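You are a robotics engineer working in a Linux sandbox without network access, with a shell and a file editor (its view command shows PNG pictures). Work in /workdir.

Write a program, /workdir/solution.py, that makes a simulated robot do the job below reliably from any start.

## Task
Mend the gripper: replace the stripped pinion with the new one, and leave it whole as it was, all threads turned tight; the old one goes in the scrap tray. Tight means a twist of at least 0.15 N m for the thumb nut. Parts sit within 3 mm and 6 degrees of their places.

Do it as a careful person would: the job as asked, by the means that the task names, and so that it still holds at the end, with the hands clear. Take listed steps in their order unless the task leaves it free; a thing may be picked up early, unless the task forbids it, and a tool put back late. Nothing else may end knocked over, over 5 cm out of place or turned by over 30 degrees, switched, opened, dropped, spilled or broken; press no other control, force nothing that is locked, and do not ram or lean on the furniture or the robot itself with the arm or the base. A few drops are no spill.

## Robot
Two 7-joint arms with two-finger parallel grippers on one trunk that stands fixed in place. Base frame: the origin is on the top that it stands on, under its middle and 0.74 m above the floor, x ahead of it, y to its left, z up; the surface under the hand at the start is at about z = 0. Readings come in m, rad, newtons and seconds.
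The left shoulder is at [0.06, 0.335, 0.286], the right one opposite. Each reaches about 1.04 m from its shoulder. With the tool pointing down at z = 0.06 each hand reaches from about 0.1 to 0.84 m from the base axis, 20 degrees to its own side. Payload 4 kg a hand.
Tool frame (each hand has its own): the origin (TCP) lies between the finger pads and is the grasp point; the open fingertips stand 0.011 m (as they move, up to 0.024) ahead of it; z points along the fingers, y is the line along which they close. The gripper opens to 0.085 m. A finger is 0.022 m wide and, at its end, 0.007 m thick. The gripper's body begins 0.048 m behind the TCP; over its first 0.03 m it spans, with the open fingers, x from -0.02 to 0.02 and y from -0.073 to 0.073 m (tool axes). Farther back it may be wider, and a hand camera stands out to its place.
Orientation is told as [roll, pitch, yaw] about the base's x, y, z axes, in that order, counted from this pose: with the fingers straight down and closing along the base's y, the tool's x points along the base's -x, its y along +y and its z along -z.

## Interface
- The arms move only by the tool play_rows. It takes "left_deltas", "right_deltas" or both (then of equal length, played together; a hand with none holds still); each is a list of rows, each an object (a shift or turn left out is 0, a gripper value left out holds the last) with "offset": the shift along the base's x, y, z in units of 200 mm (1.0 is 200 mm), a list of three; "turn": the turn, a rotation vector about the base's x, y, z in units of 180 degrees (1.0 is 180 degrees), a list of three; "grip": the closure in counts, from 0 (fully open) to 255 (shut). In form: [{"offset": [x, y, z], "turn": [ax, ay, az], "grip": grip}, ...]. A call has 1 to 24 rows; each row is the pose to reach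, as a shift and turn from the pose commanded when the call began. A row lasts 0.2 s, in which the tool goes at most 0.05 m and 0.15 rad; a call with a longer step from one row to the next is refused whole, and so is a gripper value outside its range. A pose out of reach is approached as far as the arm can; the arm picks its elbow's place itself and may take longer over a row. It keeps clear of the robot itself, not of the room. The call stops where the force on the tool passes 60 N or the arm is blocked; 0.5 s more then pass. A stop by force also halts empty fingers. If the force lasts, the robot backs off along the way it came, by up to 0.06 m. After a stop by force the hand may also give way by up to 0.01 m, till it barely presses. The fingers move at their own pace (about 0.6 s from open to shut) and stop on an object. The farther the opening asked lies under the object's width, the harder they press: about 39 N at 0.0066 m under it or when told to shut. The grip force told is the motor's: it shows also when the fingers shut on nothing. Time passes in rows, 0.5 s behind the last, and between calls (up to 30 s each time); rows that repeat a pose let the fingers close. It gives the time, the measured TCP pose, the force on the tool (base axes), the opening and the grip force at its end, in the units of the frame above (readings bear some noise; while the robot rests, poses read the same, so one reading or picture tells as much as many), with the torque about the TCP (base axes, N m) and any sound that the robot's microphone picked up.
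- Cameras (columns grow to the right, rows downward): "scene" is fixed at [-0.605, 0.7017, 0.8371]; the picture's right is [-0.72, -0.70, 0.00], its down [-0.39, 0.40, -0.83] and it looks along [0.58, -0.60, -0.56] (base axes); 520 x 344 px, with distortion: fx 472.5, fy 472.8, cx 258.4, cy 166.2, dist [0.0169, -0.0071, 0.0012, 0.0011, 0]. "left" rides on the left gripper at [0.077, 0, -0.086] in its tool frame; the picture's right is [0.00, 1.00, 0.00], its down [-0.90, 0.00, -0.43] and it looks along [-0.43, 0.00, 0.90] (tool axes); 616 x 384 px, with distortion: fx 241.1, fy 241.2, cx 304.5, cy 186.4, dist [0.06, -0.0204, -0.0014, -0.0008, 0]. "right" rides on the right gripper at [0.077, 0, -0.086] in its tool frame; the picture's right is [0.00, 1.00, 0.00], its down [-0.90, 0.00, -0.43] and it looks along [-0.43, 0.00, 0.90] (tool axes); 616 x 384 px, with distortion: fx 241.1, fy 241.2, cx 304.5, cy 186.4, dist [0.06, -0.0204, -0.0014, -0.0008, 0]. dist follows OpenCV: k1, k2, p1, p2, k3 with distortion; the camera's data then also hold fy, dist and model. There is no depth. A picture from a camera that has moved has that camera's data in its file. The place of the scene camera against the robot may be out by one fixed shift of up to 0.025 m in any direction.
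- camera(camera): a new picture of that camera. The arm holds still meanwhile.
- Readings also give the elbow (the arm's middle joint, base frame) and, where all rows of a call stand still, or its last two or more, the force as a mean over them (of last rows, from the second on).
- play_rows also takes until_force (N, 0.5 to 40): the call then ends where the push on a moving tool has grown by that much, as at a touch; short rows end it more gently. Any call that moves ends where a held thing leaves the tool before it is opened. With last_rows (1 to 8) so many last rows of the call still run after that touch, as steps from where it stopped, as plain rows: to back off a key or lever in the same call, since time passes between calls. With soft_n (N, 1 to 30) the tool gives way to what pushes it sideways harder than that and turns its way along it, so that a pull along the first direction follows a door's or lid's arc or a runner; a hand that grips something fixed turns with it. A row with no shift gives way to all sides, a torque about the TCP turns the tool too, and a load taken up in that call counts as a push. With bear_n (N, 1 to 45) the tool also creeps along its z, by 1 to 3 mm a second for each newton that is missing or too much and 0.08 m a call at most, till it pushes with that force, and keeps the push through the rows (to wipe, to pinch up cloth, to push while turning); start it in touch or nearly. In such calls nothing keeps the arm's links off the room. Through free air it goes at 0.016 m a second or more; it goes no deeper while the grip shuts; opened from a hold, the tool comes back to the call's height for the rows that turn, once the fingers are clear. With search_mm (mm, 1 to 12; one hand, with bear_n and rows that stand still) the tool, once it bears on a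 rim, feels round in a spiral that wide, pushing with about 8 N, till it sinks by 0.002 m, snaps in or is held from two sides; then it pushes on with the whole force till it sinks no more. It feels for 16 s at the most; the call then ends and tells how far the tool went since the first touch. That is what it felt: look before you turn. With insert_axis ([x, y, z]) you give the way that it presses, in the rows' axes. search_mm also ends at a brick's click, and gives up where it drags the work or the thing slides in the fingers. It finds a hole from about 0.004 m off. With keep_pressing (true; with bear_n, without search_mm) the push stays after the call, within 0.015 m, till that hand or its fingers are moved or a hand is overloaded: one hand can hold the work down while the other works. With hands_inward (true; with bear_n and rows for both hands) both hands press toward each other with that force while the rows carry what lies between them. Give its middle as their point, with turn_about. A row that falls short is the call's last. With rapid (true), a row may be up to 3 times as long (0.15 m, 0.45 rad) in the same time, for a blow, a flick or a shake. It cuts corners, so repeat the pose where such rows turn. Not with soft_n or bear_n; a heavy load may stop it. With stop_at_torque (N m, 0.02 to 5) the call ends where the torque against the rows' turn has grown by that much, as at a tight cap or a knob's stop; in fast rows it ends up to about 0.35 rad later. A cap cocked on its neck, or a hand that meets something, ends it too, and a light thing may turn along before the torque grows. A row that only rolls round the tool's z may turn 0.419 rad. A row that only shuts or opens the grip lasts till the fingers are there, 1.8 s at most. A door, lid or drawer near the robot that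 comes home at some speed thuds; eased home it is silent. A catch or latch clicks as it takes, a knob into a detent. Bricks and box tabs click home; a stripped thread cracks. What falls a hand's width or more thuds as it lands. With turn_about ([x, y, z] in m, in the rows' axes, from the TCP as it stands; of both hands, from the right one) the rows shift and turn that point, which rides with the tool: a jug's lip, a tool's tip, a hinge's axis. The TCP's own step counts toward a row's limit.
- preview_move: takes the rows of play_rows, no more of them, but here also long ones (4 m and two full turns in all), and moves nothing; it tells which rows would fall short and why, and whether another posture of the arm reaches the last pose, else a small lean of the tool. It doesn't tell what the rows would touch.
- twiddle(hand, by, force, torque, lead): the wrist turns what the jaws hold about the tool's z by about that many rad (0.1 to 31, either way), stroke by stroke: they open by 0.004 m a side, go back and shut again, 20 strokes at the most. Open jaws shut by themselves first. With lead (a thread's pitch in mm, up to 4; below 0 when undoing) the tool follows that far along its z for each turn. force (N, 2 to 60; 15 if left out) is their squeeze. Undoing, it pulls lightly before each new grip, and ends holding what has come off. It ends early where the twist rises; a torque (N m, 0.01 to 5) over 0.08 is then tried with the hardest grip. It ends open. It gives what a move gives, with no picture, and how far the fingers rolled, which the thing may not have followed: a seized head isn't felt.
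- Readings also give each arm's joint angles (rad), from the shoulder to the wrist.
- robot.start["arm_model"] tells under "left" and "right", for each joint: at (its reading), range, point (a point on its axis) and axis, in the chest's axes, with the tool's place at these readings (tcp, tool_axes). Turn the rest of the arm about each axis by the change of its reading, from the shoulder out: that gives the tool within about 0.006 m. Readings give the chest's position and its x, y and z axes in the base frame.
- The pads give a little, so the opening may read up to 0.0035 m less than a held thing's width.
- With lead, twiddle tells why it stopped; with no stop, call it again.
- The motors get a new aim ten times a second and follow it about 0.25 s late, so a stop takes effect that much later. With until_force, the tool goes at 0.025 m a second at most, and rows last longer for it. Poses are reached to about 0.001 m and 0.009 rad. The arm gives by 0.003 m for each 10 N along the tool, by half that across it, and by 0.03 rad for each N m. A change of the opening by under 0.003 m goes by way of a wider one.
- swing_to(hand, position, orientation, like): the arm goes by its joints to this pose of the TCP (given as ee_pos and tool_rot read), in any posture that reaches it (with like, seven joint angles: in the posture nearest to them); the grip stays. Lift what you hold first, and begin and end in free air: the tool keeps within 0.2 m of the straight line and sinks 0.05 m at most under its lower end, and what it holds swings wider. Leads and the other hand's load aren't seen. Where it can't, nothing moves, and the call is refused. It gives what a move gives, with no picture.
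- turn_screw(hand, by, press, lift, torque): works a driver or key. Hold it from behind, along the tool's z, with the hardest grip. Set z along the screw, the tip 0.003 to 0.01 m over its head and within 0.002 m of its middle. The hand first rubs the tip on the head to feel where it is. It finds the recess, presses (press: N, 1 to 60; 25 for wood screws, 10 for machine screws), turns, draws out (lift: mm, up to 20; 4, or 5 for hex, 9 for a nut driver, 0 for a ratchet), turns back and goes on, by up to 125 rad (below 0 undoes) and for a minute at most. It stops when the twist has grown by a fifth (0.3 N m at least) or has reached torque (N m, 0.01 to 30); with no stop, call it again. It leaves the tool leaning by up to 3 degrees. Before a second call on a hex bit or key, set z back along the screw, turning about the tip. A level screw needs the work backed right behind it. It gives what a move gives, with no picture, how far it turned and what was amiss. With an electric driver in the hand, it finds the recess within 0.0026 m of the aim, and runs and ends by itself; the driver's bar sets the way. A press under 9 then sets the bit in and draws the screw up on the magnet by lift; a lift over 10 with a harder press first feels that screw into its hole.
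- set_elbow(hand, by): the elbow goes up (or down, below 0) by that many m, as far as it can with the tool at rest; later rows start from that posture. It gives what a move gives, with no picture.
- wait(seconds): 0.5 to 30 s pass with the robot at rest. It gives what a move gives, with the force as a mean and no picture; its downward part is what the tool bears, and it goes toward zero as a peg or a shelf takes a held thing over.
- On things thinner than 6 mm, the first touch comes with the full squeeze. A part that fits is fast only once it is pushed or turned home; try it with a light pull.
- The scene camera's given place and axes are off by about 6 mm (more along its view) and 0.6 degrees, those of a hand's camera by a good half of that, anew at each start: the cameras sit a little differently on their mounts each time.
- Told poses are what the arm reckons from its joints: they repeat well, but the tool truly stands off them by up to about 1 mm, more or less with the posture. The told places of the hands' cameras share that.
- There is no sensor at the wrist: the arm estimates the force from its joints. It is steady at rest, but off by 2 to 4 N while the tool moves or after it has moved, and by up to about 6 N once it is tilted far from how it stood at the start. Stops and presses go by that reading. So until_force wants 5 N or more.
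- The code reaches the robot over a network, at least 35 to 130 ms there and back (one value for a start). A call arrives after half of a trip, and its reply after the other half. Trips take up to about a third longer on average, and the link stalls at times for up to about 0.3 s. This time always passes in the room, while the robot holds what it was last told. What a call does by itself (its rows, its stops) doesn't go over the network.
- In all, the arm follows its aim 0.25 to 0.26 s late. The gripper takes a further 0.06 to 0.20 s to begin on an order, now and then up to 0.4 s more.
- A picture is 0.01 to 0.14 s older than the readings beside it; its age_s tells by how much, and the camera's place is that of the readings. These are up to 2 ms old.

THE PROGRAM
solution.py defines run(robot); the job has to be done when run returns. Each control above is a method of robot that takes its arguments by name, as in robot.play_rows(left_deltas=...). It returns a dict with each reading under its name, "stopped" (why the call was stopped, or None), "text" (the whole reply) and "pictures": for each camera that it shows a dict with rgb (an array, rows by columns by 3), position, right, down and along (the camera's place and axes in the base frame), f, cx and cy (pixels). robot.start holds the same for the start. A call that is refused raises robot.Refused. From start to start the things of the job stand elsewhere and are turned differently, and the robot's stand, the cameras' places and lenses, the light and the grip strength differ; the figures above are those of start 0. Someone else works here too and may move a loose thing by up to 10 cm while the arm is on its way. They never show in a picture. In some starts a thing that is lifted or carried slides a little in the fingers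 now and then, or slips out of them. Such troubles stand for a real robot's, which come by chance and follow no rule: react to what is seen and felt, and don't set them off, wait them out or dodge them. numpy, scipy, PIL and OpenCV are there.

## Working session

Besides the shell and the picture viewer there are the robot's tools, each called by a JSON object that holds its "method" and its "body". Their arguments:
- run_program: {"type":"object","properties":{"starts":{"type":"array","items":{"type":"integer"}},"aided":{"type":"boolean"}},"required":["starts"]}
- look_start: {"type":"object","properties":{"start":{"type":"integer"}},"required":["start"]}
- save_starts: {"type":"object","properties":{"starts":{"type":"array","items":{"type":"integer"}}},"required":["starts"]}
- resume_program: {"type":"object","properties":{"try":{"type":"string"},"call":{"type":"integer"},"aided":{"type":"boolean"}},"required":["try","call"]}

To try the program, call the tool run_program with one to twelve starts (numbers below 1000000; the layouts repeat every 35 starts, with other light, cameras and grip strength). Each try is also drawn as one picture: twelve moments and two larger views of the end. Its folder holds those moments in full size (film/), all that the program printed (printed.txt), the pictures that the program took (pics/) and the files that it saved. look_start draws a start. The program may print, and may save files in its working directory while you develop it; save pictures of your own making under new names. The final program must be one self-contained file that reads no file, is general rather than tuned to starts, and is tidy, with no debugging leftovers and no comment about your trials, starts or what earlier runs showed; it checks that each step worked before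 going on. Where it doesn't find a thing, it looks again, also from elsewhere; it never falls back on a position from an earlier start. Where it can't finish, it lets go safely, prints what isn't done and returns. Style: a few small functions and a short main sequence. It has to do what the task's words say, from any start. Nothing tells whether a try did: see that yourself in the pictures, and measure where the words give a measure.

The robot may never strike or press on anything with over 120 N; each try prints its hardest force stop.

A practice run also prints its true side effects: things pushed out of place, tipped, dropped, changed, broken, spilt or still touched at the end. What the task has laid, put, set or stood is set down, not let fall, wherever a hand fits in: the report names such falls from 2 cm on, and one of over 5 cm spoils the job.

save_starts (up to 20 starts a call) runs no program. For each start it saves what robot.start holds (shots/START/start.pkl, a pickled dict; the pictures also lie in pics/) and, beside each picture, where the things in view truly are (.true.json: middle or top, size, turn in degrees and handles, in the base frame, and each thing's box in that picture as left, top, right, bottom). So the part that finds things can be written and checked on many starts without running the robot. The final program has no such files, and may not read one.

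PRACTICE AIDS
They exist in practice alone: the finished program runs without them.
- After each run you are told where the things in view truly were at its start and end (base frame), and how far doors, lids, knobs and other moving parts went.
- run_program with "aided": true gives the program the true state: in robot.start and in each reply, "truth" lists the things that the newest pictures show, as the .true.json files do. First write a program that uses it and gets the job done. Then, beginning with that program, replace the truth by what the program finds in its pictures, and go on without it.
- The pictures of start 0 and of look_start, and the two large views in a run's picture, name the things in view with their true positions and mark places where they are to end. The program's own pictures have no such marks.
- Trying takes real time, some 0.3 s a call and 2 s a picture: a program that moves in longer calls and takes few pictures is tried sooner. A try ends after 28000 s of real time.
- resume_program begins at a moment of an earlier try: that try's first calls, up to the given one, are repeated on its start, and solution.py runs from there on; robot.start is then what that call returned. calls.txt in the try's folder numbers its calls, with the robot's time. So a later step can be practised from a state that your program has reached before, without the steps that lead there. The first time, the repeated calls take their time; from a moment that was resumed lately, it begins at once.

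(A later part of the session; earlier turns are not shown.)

```bash
cd /workdir && cat src/i_job.py src/z_debug.py build.sh mk.sh lg.sh
```

```text
# ------------------------------------------------------------------ the thumb nuts

PITCH, TURNS = 0.001, 6
THREAD = PITCH * TURNS
NUT_OPENING = 0.036


def over_stud(bench, nut, way):
    """The tool's pose on the seated nut at the start of a long stroke that way round, and the stroke's angle."""
    place = bench.places[GRIPPER.name].at(nut.seat) + hold_of(nut).tool.p
    _, middle, width = sweep(bench.room, bench.fitter, place)
    return pointing_down(place, middle + way * width / 2), width


def across_cover(room, hand, nut):
    """The tool's pose on the seated nut for short strokes; across the cover the fingers pass the pinion's hub."""
    def cost(yaw):
        tools = [seat @ hold_of(nut, yaw + turn).tool for turn in (-0.6, 0, 0.6)]
        wound = max(abs(twist(hand, tool)) for tool in tools)
        return strain(room, hand, *tools) + 4 * max(wound - 2.5, 0) + 0.1 * wound + 1.5 * np.sin(yaw) ** 2

    seat = seat_of(room, nut).pose
    return seat @ hold_of(nut, min(np.arange(24) * np.pi / 12, key=cost)).tool


def confirm(bench, view, thing, pose):
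    """Make sure that the picture shows the part where it belongs."""
    if top_shows(view, thing, pose) < 0.4:
        bench.fitted.discard(thing.name)
        bench.room.astray[thing.name] = pose.p * (1, 1, 0)
        raise Setback(f"the {thing.name} is not where it should be")


def straddle(bench, nut):
    """Put the open fingers round a nut on its stud."""
    arm = bench.inspect()
    confirm(bench, arm.view, nut, seat_of(bench.room, nut).pose.shifted(0.002 * Z))
    tool = across_cover(bench.room, arm.hand, nut)
    arm.open(NUT_OPENING)
    bench.hover(arm, tool, 0.03)
    if arm.feel(tool) > 0.003:
        raise Setback(f"something is in the way of the {nut.name}")
    return arm, tool


def screwed(tool, angle):
    """A pose carried along the thread by a clockwise turn."""
    return tool.turned(-angle * Z).shifted(-PITCH * angle / (2 * np.pi) * Z)


def wrench(arm, nut, tool, angle, **limit):
    """A slow, hard stroke about a pose. Gives its stop, if any.

    The hand bears down so that the gripper stays put, as hard as the strength of its grip can spare.
    """
    arm.roll_to(tool.turned(angle / 2 * Z))
    arm.shut_on(nut)
    push = np.clip(0.8 * (arm.reading("grip_force") - 24), 1, 14)
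    stop = arm.play([screwed(arm.pose, turn) for turn in np.r_[0, 0, np.linspace(0, angle, 21)]], bear_n=push, **limit)
    arm.open(NUT_OPENING)
    arm.move(arm.pose.shifted(0.01 * Z))
    return stop


def run_thread(bench, arm, nut, turns):
    """Spin a loose nut down its whole thread, or up if the turns are negative, in long strokes."""
    way = np.sign(turns)
    tool, width = over_stud(bench, nut, way)
    ends = np.linspace(0, 2 * np.pi * turns, int(2 * np.pi * abs(turns) / width) + 2)
    for start, end in zip(ends, ends[1:]):
        height = THREAD * (way > 0) - PITCH * start / (2 * np.pi)
        arm.roll_to(tool.shifted(min(height, THREAD) * Z))
        arm.shut_on(nut)
        arm.move(*[screwed(arm.pose, turn) for turn in np.linspace(0, end - start, 25)[1:]])
        arm.open(NUT_OPENING)


def unscrew(bench, nut):
    if nut.name in bench.fitted:
        arm, across = straddle(bench, nut)
        wrench(arm, nut, across, -1.1)
        run_thread(bench, arm, nut, -TURNS - 0.5)
        arm.roll_to(across.shifted(THREAD * Z))
        arm.grasp(hold_of(nut))
        arm.move(across.shifted((THREAD + 0.012) * Z), pace=0.004)
        if not pin_down(arm.look(), GRIPPER, bench.places[GRIPPER.name]):
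            arm.move(across.shifted(THREAD * Z), pace=0.004)
            arm.open(NUT_OPENING)
            raise Setback(f"the {nut.name} does not come off")
        bench.lift(arm)
        bench.put_aside(arm)


def check_in_hand(view, hold):
    """Make sure that the picture shows the held part as the fingers took it."""
    thing, pose = hold.thing, view.tool @ hold.tool.inverse()
    view.open[:] = 1
    seen, _ = fit(view, thing.fine[-1:] if thing.period else thing.fine, pose, on_table(0.005, 0))
    if thing.period:
        seen, _ = fit(view, thing.fine, seen, on_table(0, thing.period / 2))
    note(None, f"in hand {((seen.p - pose.p) @ view.tool.R * 1000).round(1)} {seen.yaw - pose.yaw:.2f}")
    if length(seen.p - pose.p) > 0.0022 or abs(wrapped(seen.yaw - pose.yaw)) > 0.08:
        raise Setback(f"the {thing.name} has slid in the fingers")


def screw_on(bench, nut):
    """Put the nut on its stud and spin it nearly home."""
    arm, _ = bring(bench, nut)
    tool, _ = over_stud(bench, nut, 1)
    bench.hover(arm, tool, CARRY - nut.seat[2])
    check_in_hand(arm.view, arm.held)
    if arm.feel(tool.shifted((THREAD - 0.003) * Z), force=5) > 0.006:
        raise Setback(f"the {nut.name} does not go on its stud")
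    arm.held = None
    bench.fitted.add(nut.name)
    run_thread(bench, arm, nut, TURNS - 0.2)
    bench.withdraw(arm)


def tighten(bench, nut):
    """Turn the nut hard until its resistance has stopped three strokes, since the torque reads noisily."""
    if nut.name not in bench.fitted:
        screw_on(bench, nut)
    arm, tool = straddle(bench, nut)
    stops = 0
    for _ in range(16):
        stops += bool(wrench(arm, nut, tool, 1.1, stop_at_torque=0.3))
        if stops == 3:
            return bench.withdraw(arm)
    raise Setback(f"the {nut.name} does not get tight")


# ------------------------------------------------------------------ the cover and the pinions

def lift_out(bench, thing, opening):
    arm = bench.inspect()
    hold = hold_of(thing, bench.end)
    tool = seat_of(bench.room, thing).pose @ hold.tool
    arm.open(opening)
    bench.hover(arm, tool, 0.04)
    bench.pick(arm, hold, tool)
    return arm


def remove_cover(bench):
    if COVER.name in bench.fitted:
        bench.put_aside(lift_out(bench, COVER, 0.052))


def tray_site(room):
    return Site(upright(room.places[TRAY.name].p + TRAY_FLOOR * Z), ANY_TURN)


def take_old_pinion(bench):
    """Get the old pinion into a hand that reaches the tray, by way of the table if need be."""
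    room, tray = bench.room, tray_site(bench.room)
    if OLD_PINION.name in bench.fitted:
        arm = lift_out(bench, OLD_PINION, 0.028)
        direct = ease(room, tray, [(arm.hand, arm.held)])[0][0] + detour(room, arm.hand, arm.pose.p, tray.pose.p)
        if direct < EASY:
            return arm
        onward = {plans(room, OLD_PINION, site, [tray])[0].cost: site
                  for site in resting_places(room, OLD_PINION, arm.hand, 8)}
        if direct < min(onward):
            return arm
        bench.put_aside(arm, [site for cost, site in onward.items() if cost < min(onward) + 0.3])
    return bench.fetch(OLD_PINION, [tray])[0]


def scrap_pinion(bench):
    arm = take_old_pinion(bench)
    for _ in range(4):
        pose = ease(bench.room, tray_site(bench.room), [(arm.hand, arm.held)])[0][1]
        bench.use(arm.hand).travel((pose @ arm.held.tool).shifted(CARRY * Z))
        if bench.sight(arm, TRAY) < 0.02:
            pose = upright(tray_site(bench.room).pose.p, pose.yaw)
            bench.set_down(arm, pose)
            return confirm(bench, arm.look(), OLD_PINION, pose)
    raise Setback("the tray could not be made out")


def bring(bench, thing):
    """Take a part in the working hand, by way of a place in its reach if need be."""
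    bench.inspect()
    room, limits = bench.room, dict(tilts=[0.0], hands=[bench.fitter])
    for _ in range(2):
        source = site_of(thing, bench.places[thing.name])
        direct = plans(room, thing, source, [seat_of(room, thing)], **limits)[0].cost
        if direct > 1.4 * EASY:
            stages = resting_places(room, thing, bench.fitter)
            if min(plans(room, thing, source, stages), key=cost_of).cost < direct - 0.3:
                bench.set_down(*bench.fetch(thing, stages))
    return bench.fetch(thing, [seat_of(room, thing)], **limits)


def wriggles(arm, thing):
    """Ever stronger ways to coax a part into its seat, each after it was felt not to have gone in."""
    yield
    yield arm.play([arm.pose] * 4, bear_n=8)
    for angle in (0.1, 0.2) if thing is NEW_PINION else ():
        yield arm.play([arm.pose.turned(angle * k * Z) for k in (0.5, 1, 0.5, 0, -0.5, -1, -0.5, 0)], bear_n=6)
    yield arm.play([arm.pose] * 3, bear_n=8, search_mm=3)


def insert(bench, thing, opening, slack):
    """Fit a part, which counts as in once it is less than `slack` short of its seat."""
    if thing.name in bench.fitted:
        return
    arm, seat = bring(bench, thing)
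    tool = seat @ arm.held.tool
    bench.hover(arm, tool, CARRY - thing.seat[2])
    if thing is NEW_PINION:
        check_in_hand(arm.view, arm.held)
    arm.move(tool.shifted(0.022 * Z))
    for _ in wriggles(arm, thing):
        short = arm.feel(arm.pose.shifted((tool.p[2] - 0.008 - arm.pose.p[2]) * Z)) - 0.008
        note(None, f"short {short * 1000:.1f}")
        if short < slack:
            arm.move(arm.pose.shifted(0.0008 * Z))
            bench.fitted.add(thing.name)
            return bench.let_go(arm, opening)
    raise Setback(f"the {thing.name} does not go in")


def finish(bench):
    arm = bench.inspect()
    arm.move(arm.perch(arm.pose))


# ------------------------------------------------------------------ the job

STEPS = [("look over the table", Bench.survey),
         *[(f"take off the {nut.name}", unscrew, nut) for nut in NUTS],
         ("take off the cover", remove_cover),
         ("put the old pinion in the scrap tray", scrap_pinion),
         ("fit the new pinion", insert, NEW_PINION, 0.028, 0.003),
         ("put the cover back", insert, COVER, 0.052, 0.007),
         *[(f"screw the {nut.name} tight", tighten, nut) for nut in NUTS],
         ("look at the work", finish)]


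def attempt(bench, step, *arguments, tries=5):
    """Do a step, and after a setback tidy up and begin it again. Tells whether it was done."""
    for count in range(tries):
        try:
            if count:
                bench.tidy()
            step(bench, *arguments)
            return True
        except Setback as setback:
            print("Setback:", setback)
            note(bench, f"SETBACK {setback}")
    return False


def run(robot):
    bench = Bench(robot)
    for index, (name, step, *arguments) in enumerate(STEPS):
        note(bench, name)
        if not attempt(bench, step, *arguments):
            bench.room.astray.clear()
            attempt(bench, Bench.tidy, tries=2)
            print("Not done:", "; ".join(name for name, *_ in STEPS[index:]))
            return
    print("The gripper is mended.")


# ---- development only
import pickle, time, traceback, sys
_LOG = open('log.txt', 'w'); _SHOTS = []; _T = {}; _STATE = {'step': '', 't': 0, 'n': 0}
def log(*a):
    print(*a, file=_LOG); _LOG.flush()
def note(bench, name):
    if bench is None: return log('    ', name)
    _STATE['step'] = name; _STATE['bench'] = bench
    log(f"==== {name} t={_STATE['t']} cpu={time.process_time():.0f} fitter={bench.fitter}")
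def _fmt(t):
    c = t.get('centre') or t.get('top')
    return f"{t['name'][:8]}{c} y{t.get('yaw') or 0:.0f}" + (f" T{t['tilt']}" if t.get('tilt') else '')
_DROPS = 0
_RNG = None
def _drop(robot, k):
    global _RNG
    b = _STATE['bench']; hand = 'left' if 'left_deltas' in k else 'right'; arm = b.arms[hand]; rows = k[hand + '_deltas']
    if _RNG is None: _RNG = np.random.default_rng(int(abs(robot.start['left_ee_pos'][0]) * 1e4) + _DROPS)
    key = arm.held and (arm.held.thing.name, 'new pinion' in b.fitted)
    if key and key not in _STATE.setdefault('dropped', set()) and 'grip' not in rows[0] and 'bear_n' not in k:
        for i, row in enumerate(rows[:20]):
            p = arm.pose.p + 0.2 * np.array(row['offset']); z = p[2] - arm.held.tool.p[2]
            d = length(p[:2] - b.places['gripper'].p[:2]); t = length(p[:2] - b.places['scrap tray'].p[:2])
            rate = 0 if z < 0.012 or (d < 0.04 and z < arm.held.thing.seat[2] + 0.012) else 0.25 if 0.035 < d < 0.08 else 0.07 if d < 0.08 or t < 0.07 else 0.03
            if _RNG.random() < rate:
                _STATE['dropped'].add(key)
                rows = (rows + [rows[-1]] * 4)[:i + 4]
                c = int(255 * (1 - (arm.held.thing.grip.width + 0.006) / 0.085))
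                rows = [dict(r, grip=c) if j >= i - 1 else r for j, r in enumerate(rows)]
                log('  DROP', key, 'd', round(d, 3), 'z', round(z, 3))
                robot.play_rows(**{**k, hand + '_deltas': rows})
                return robot.play_rows(**{hand + '_deltas': [{'grip': 255}]})
    return robot.play_rows(**k)
class _Robot:
    def __init__(s, r): s._r = r; s.start = r.start; s.Refused = r.Refused
    def __getattr__(s, name):
        f = getattr(s._r, name)
        def g(**k):
            try: r = _drop(s._r, k) if name == 'play_rows' and _DROPS else f(**k)
            except s._r.Refused as e:
                log('  REFUSED', name, str(e)[:300]); raise
            _STATE['n'] += 1
            _STATE['t'] = r.get('time', _STATE['t'])
            if name == 'camera':
                _STATE['truth'] = r.get('truth'); _STATE['pic'] = r['pictures'][k['camera']]
                log(f"  #{_STATE['n']} pic {k['camera']}", *[_fmt(t) for t in r.get('truth', []) if t['name'] not in ('leaflet', 'calculator', 'hex key set', 'safety goggles') and 'centre' in t])
            elif name == 'preview_move':
                bad = [v for kk, v in r.items() if 'fall short' in kk]
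                if bad: log('  preview short', str(bad)[:200])
            else:
                h = k.get('hand') or ('left' if 'left_deltas' in k else 'right')
                opts = {a: b for a, b in k.items() if a not in ('left_deltas', 'right_deltas', 'hand', 'position', 'orientation', 'like')}
                ex = {a: b for a, b in r.items() if not a.startswith(('left_', 'right_', 'chest')) and a not in ('text', 'truth', 'pictures', 'time') and b is not None and 'joints allow' not in a}
                log(f"  #{_STATE['n']} t{r['time']} {name[:5]} {h[0]} {opts or ''} p{r[h+'_ee_pos']} r{r[h+'_tool_rot']} w{r[h+'_gripper_width']} g{r[h+'_grip_force']:.0f} F{r[h+'_contact_force']} Mz{r[h+'_moment'][2]} q7 {r[h+'_joint angles'][6]}", str(ex)[:330] if ex else '')
            return r
        return g
_look = Arm.look
def _look2(self):
    v = _look(self)
    if True:
        b = _STATE.get('bench')
        _SHOTS.append(dict(n=_STATE['n'], step=_STATE['step'], hand=self.hand, pic={**_STATE['pic']}, camera=tuple(v.camera), tool=tuple(getattr(v, 'tool', v.camera)), open=np.packbits(v.open > 0.5),
            opening=self.opening, truth=_STATE.get('truth'), held=self.held and (self.held.thing.name, tuple(self.held.tool)), places={k: tuple(p) for k, p in b.places.items()}))
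    return v
Arm.look = _look2
_spot = spot
def spot(view, thing, guess, allowed, *a, **k):
    p = _spot(view, thing, guess, allowed, *a, **k)
    if _SHOTS: _SHOTS[-1]['spot'] = (thing.name, tuple(guess), p and tuple(p))
    log('     spot', thing.name, guess.p.round(4), '->', p and f'{p.p.round(4)} {np.degrees(p.yaw):.1f}')
    return p
_wrench = wrench
def wrench(arm, *a, **k):
    r = _wrench(arm, *a, **k)
    log('     wrench', a[2], k)
    if a[2] > 0: arm.robot.camera(camera=arm.hand)
    return r
_run = run
_NOSPIN = 0
def run(robot):
    try:
        _run(_Robot(robot))
    except Exception:
        traceback.print_exc(file=_LOG); print(traceback.format_exc()[-600:])
    log('end', _STATE['t'], 'cpu', time.process_time()); print('t', _STATE['t'], 'cpu', round(time.process_time()))
    b = _STATE['bench']
    pickle.dump(dict(shots=_SHOTS, free=np.packbits(b.room.free), leaflet=b.room.leaflet and tuple(b.room.leaflet), wall=b.room.wall), open('D.pkl', 'wb'))
#!/bin/bash
cd /workdir
if [ "$1" = final ]; then cat src/[a-y]_*.py | grep -v '^ *note(' > solution.py; else cat src/[a-z]_*.py > solution.py; fi
python3 -m py_compile solution.py && python3 -m pyflakes solution.py 2>/dev/null; wc -l solution.py
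#!/bin/bash
# mk.sh file : solution.py = library + experiment
cd /workdir; cat src/[a-y]_*.py | grep -v '^ *note(' > solution.py; cat $1 >> solution.py
#!/bin/bash
# lg.sh run start from-pattern nlines width
f=$(ls -d runs/$1*_start$2)/log.txt
sed -n "/$3/,\$p" $f | grep -v ' pic ' | sed -E "s/'stopped': //; s/stopped in row [0-9]+ \((left|right) hand\): the force on the tool changed.*/FORCE/; s/ \(1 is at the shoulder\)//g; s/; another posture of the arm reaches the last pose/ AP/; s/play_ //; s/, /,/g; s/0\././g" | awk '/preview short/{n++; if(n>1) next} !/preview short/{n=0} {print}' | { if [ "${4:0:1}" = "-" ]; then tail -n ${4:1}; else head -n ${4:-30}; fi; } | cut -c1-${5:-200}
```

```bash
cd /workdir && cat x3.py; ls runs | tail -40; ls runs/032*; cat runs/032*/printed.txt | cut -c1-220 | head -80
```

```text
def run(robot):
    np.set_printoptions(precision=2, suppress=True, linewidth=200)
    room = Room(); room.leaflet = upright((0.459, 0.022, 0), np.radians(-141)); room.wall = (X, 2.0)
    arm = Arm(robot, 'right', room)
    def state(tag):
        J = postures(arm.hand, arm.pose); q = arm.joints
        k = np.argmin(np.abs(wrapped(J - q))[:, :4].sum(1)); st = strains(room, arm.hand, J)
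        pts = balls(arm.hand, q[None]); g = [round(float((gap - RADII).min()), 3) for gap in room.gaps(pts)]
        print(tag, 'q', q, 'elbow', arm.reading('elbow'), 'swivel', SWIVELS[k].round(2), 'best', SWIVELS[st.argmin()].round(2), 'strain', st[k].round(2), st.min().round(2), 'gaps', g[:4], [k for k in arm.reply if 'leant' in k])
    state('start')
    arm.open(0.036)
    arm.move(arm.pose.shifted(0.03 * Z)); state('up')
    arm.call('set_elbow', hand='right', by=0.1); state('elbow+0.1'); print(arm.reply['text'][:100], arm.reply['time'])
    tool = facing_out('right', arm.pose.p)
    for k in range(3):
        arm.roll_to(tool.turned(1.3 * Z)); state('a')
        arm.roll_to(tool.turned(-1.3 * Z)); state('b')
    arm.call('set_elbow', hand='right', by=0.4); state('elbow+0.4'); print(arm.reply['time'])
    for k in range(3):
        arm.roll_to(tool.turned(1.3 * Z)); state('a')
        arm.roll_to(tool.turned(-1.3 * Z)); state('b')
    for k in range(3):
        arm.play([arm.pose] * 20); state('still')
025_start10
025_start11
025_start13
025_start14
025_start27
025_start30
025_start5
025_start6
025_start8
025_start9
026_start8
027_start30
028_start30
029_start14
029_start15
029_start23
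029_start27
029_start3
029_start30
029_start8
029_start9
030_start16
030_start18
030_start19
030_start21
030_start22
030_start24
031_start16
031_start22
031_start24
031_start25
031_start26
031_start27
031_start28
031_start29
031_start31
031_start32
031_start33
031_start34
032_start25
calls.txt
film
film.png
printed.txt
solution.py
start q [ 0.54  1.15 -1.42  1.98  1.22  1.27 -2.95] elbow [0.3921, -0.143, 0.466] swivel 1.2 best 0.0 strain 0.57 0.13 gaps [0.04, 0.059, 0.184, 0.08] []
up q [ 0.52  1.1  -1.48  1.95  1.15  1.32 -2.92] elbow [0.3879, -0.1539, 0.483] swivel 1.2 best 0.0 strain 0.44 0.11 gaps [0.041, 0.057, 0.184, 0.094] []
elbow+0.1 q [ 0.62  0.8  -1.09  1.96  0.88  0.97 -2.67] elbow [0.3072, -0.166, 0.584] swivel 0.75 best 0.0 strain 0.16 0.11 gaps [0.045, 0.052, 0.188, 0.091] []
time: 910.9
left_ee_pos: [0.0518, 0.6146, 0.4197]
left_tool_rot: [-0.002, -0.002, -1.539]
left_conta 910.9
a q [ 0.53  1.27 -1.65  1.96  1.26  1.52  0.13] elbow [0.4109, -0.1388, 0.418] swivel 1.2 best 0.0 strain 0.11 0.11 gaps [0.037, 0.064, 0.159, 0.064] []
b q [ 1.41  0.49  0.14  1.99 -0.11  0.67 -1.18] elbow [0.0961, -0.135, 0.657] swivel 0.0 best 0.0 strain 0.1 0.1 gaps [0.045, 0.057, 0.187, 0.103] []
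a q [ 0.57  0.89 -1.23  1.96  0.98  1.06  0.37] elbow [0.336, -0.165, 0.5571] swivel 0.9 best 0.0 strain 0.12 0.11 gaps [0.043, 0.052, 0.163, 0.109] []
b q [ 1.82  0.57  0.72  2.   -0.53  0.77 -0.77] elbow [0.0091, -0.1058, 0.6381] swivel -0.45 best 0.0 strain 1.23 0.1 gaps [0.015, 0.054, 0.193, 0.101] []
a q [ 0.57  0.88 -1.22  1.96  0.98  1.07  0.37] elbow [0.3352, -0.164, 0.5578] swivel 0.9 best 0.0 strain 0.12 0.11 gaps [0.043, 0.052, 0.163, 0.109] []
b q [ 1.82  0.56  0.72  2.   -0.55  0.77 -0.75] elbow [0.011, -0.107, 0.6389] swivel -0.45 best 0.0 strain 1.21 0.1 gaps [0.016, 0.054, 0.193, 0.102] []
elbow+0.4 q [ 1.55  0.5   0.33  1.99 -0.25  0.69 -1.05] elbow [0.0691, -0.1261, 0.654] swivel -0.15 best 0.0 strain 0.1 0.1 gaps [0.044, 0.056, 0.189, 0.102] []
933.2
a q [ 0.6   0.82 -1.14  1.96  0.92  1.    0.44] elbow [0.317, -0.1659, 0.576] swivel 0.75 best 0.0 strain 0.12 0.11 gaps [0.044, 0.052, 0.163, 0.109] []
b q [ 1.88  0.59  0.82  2.   -0.61  0.8  -0.69] elbow [-0.006, -0.1, 0.632] swivel -0.45 best 0.0 strain 1.22 0.1 gaps [0.007, 0.054, 0.194, 0.101] []
a q [ 0.6   0.83 -1.14  1.96  0.92  1.    0.43] elbow [0.3171, -0.1649, 0.5751] swivel 0.75 best 0.0 strain 0.12 0.11 gaps [0.043, 0.052, 0.163, 0.109] []
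b q [ 1.89  0.59  0.82  2.   -0.61  0.8  -0.69] elbow [-0.0072, -0.1001, 0.6319] swivel -0.45 best 0.0 strain 1.23 0.1 gaps [0.005, 0.054, 0.193, 0.102] []
a q [ 0.6   0.82 -1.14  1.96  0.92  1.    0.43] elbow [0.3169, -0.166, 0.5759] swivel 0.75 best 0.0 strain 0.12 0.11 gaps [0.043, 0.052, 0.162, 0.11] []
b q [ 1.89  0.6   0.82  2.01 -0.62  0.8  -0.68] elbow [-0.0071, -0.099, 0.6308] swivel -0.45 best 0.0 strain 1.22 0.1 gaps [0.006, 0.053, 0.193, 0.101] []
still q [ 1.89  0.59  0.82  2.01 -0.62  0.8  -0.68] elbow [-0.0071, -0.099, 0.6308] swivel -0.45 best 0.0 strain 1.21 0.1 gaps [0.006, 0.054, 0.193, 0.101] []
still q [ 1.89  0.59  0.82  2.01 -0.62  0.8  -0.68] elbow [-0.0071, -0.1, 0.6309] swivel -0.45 best 0.0 strain 1.2 0.1 gaps [0.006, 0.054, 0.193, 0.101] []
still q [ 1.89  0.59  0.82  2.01 -0.62  0.8  -0.68] elbow [-0.0071, -0.1, 0.6309] swivel -0.45 best 0.0 strain 1.2 0.1 gaps [0.006, 0.054, 0.193, 0.101] []
```

```bash
cd /workdir && for r in 029_start15 031_start22 031_start25; do echo $r; grep -n "leant" runs/$r/log.txt | cut -c1-330 | head -12; grep -n "====" runs/$r/log.txt | cut -c1-100; done
```

```text
029_start15
113:  #112 t250.9 play_ l {'until_force': 6} p[0.2382, 0.0103, 0.0315] r[-0.011, -0.01, 0.473] w0.0239 g38 F[1.8, 0.5, 0.9] Mz0.0 q7 0.276 {'stopped': "stopped in row 7 (left hand): the force on the tool changed by as much as was asked; the commanded pose now lies on the row's line, as far along as the tool got", 'the left upper
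114:  #113 t252.5 play_ l  p[0.2371, 0.0107, 0.0318] r[-0.007, -0.006, 0.471] w0.0357 g0 F[0.8, 1.6, -0.8] Mz0.0 q7 0.281 {'the left upper arm leant on something, up to 18 N': '', 'hardest press of base, trunk or arm so far': '32 N'}
115:  #114 t253.7 play_ l  p[0.2355, 0.0123, 0.0899] r[-0.003, 0.0, 0.473] w0.0361 g0 F[1.9, -0.1, -1.3] Mz-0.09 q7 0.304 {'the left upper arm leant on something, up to 16 N': '', 'hardest press of base, trunk or arm so far': '32 N'}
1:==== look over the table t=0 cpu=0 fitter=None
16:==== take off the first thumb nut t=24.9 cpu=15 fitter=left
116:==== take off the second thumb nut t=253.7 cpu=17 fitter=left
212:==== take off the cover t=456.1 cpu=19 fitter=left
228:==== put the old pinion in the scrap tray t=476.5 cpu=20 fitter=left
265:==== fit the new pinion t=526.1 cpu=27 fitter=left
311:==== put the cover back t=574.0 cpu=33 fitter=left
334:==== screw the first thumb nut tight t=595.4 cpu=34 fitter=left
460:==== screw the second thumb nut tight t=808.5 cpu=36 fitter=left
585:==== look at the work t=1023.3 cpu=39 fitter=left
031_start22
226:  #226 t456.9 play_ l {'until_force': 6} p[0.2588, -0.1017, 0.0269] r[-0.021, -0.005, 0.914] w0.0456 g36 F[-1.7, -1.9, 1.2] Mz-0.02 q7 0.019 {'stopped': "stopped in row 7 (left hand): the force on the tool changed by as much as was asked; the commanded pose now lies on the row's line, as far along as the tool got", 'the left
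227:  #227 t458.1 play_ l  p[0.2575, -0.1025, 0.027] r[-0.019, -0.002, 0.909] w0.0576 g0 F[-1.0, -0.3, 0.6] Mz0.0 q7 0.023 {'the left upper arm leant on something, up to 15 N': ''}
228:  #228 t459.2 play_ l  p[0.2545, -0.1012, 0.0855] r[-0.016, 0.0, 0.908] w0.0576 g0 F[-0.3, -1.2, 0.2] Mz0.02 q7 0.033 {'the left upper arm leant on something, up to 8 N': ''}
1:==== look over the table t=0 cpu=0 fitter=None
17:==== take off the first thumb nut t=27.8 cpu=10 fitter=left
117:==== take off the second thumb nut t=245.0 cpu=11 fitter=left
213:==== take off the cover t=441.5 cpu=13 fitter=left
229:==== put the old pinion in the scrap tray t=459.2 cpu=14 fitter=left
271:==== fit the new pinion t=517.6 cpu=19 fitter=left
306:==== put the cover back t=564.6 cpu=20 fitter=left
329:==== screw the first thumb nut tight t=584.1 cpu=21 fitter=left
454:==== screw the second thumb nut tight t=787.2 cpu=23 fitter=left
587:==== look at the work t=1007.8 cpu=25 fitter=left
031_start25
520:  #510 t911.1 play_ r  p[0.1602, 0.0502, 0.0716] r[0.005, -0.002, -0.846] w0.0364 g0 F[0.4, -0.4, 0.6] Mz-0.04 q7 -0.257 {'the right upper arm leant on something, up to 9 N': ''}
521:  #511 t911.9 play_ r  p[0.1595, 0.0503, 0.0711] r[0.002, 0.002, -0.85] w0.0364 g0 F[0.6, -0.3, 1.2] Mz0.0 q7 -0.26 {'the right upper arm leant on something, up to 9 N': ''}
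522:  #512 t913.0 play_ r  p[0.159, 0.0499, 0.0707] r[0.002, 0.0, -0.854] w0.0241 g38 F[0.9, -1.1, 1.0] Mz0.01 q7 -0.267 {'the right upper arm leant on something, up to 9 N': ''}
523:  #513 t918.4 play_ r  p[0.1588, 0.0505, 0.0702] r[0.004, 0.004, 2.622] w0.0241 g38 F[-0.3, 0.3, 1.7] Mz0.0 q7 -2.971 {'the right upper arm leant on something, up to 6 N': ''}
525:  #515 t923.1 play_ r  p[0.1607, 0.051, 0.0716] r[0.011, 0.003, -0.853] w0.0367 g0 F[0.8, 1.0, 1.3] Mz-0.11 q7 -0.271 {'the right upper arm leant on something, up to 18 N': ''}
526:  #516 t923.9 play_ r  p[0.1592, 0.0502, 0.0699] r[-0.004, -0.004, -0.86] w0.0367 g0 F[1.9, 0.9, 1.6] Mz-0.09 q7 -0.272 {'the right upper arm leant on something, up to 20 N': ''}
527:  #517 t925.1 play_ r  p[0.1585, 0.0507, 0.0695] r[-0.002, 0.0, -0.857] w0.0235 g39 F[2.5, 0.6, 1.7] Mz-0.06 q7 -0.272 {'the right upper arm leant on something, up to 18 N': ''}
528:  #518 t930.5 play_ r  p[0.1587, 0.0499, 0.0689] r[-0.01, 0.005, 2.621] w0.0235 g38 F[4.4, -0.4, 5.7] Mz-0.08 q7 -3.0 {'the right upper arm leant on something, up to 12 N': ''}
538:  #529 t941.9 play_ r  p[0.1581, 0.0499, 0.0697] r[0.0, 0.001, -1.398] w0.0364 g0 F[1.8, 1.7, 1.7] Mz-0.18 q7 -0.826 {'the right upper arm leant on something, up to 18 N': ''}
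1:==== look over the table t=0 cpu=0 fitter=None
16:==== take off the first thumb nut t=23.1 cpu=9 fitter=right
116:==== take off the second thumb nut t=236.3 cpu=11 fitter=right
212:==== take off the cover t=429.6 cpu=12 fitter=right
228:==== put the old pinion in the scrap tray t=448.6 cpu=13 fitter=right
270:==== fit the new pinion t=505.0 cpu=18 fitter=right
298:==== put the cover back t=537.1 cpu=19 fitter=right
321:==== screw the first thumb nut tight t=557.2 cpu=20 fitter=right
446:==== screw the second thumb nut tight t=765.9 cpu=22 fitter=right
571:==== look at the work t=982.3 cpu=24 fitter=right
```

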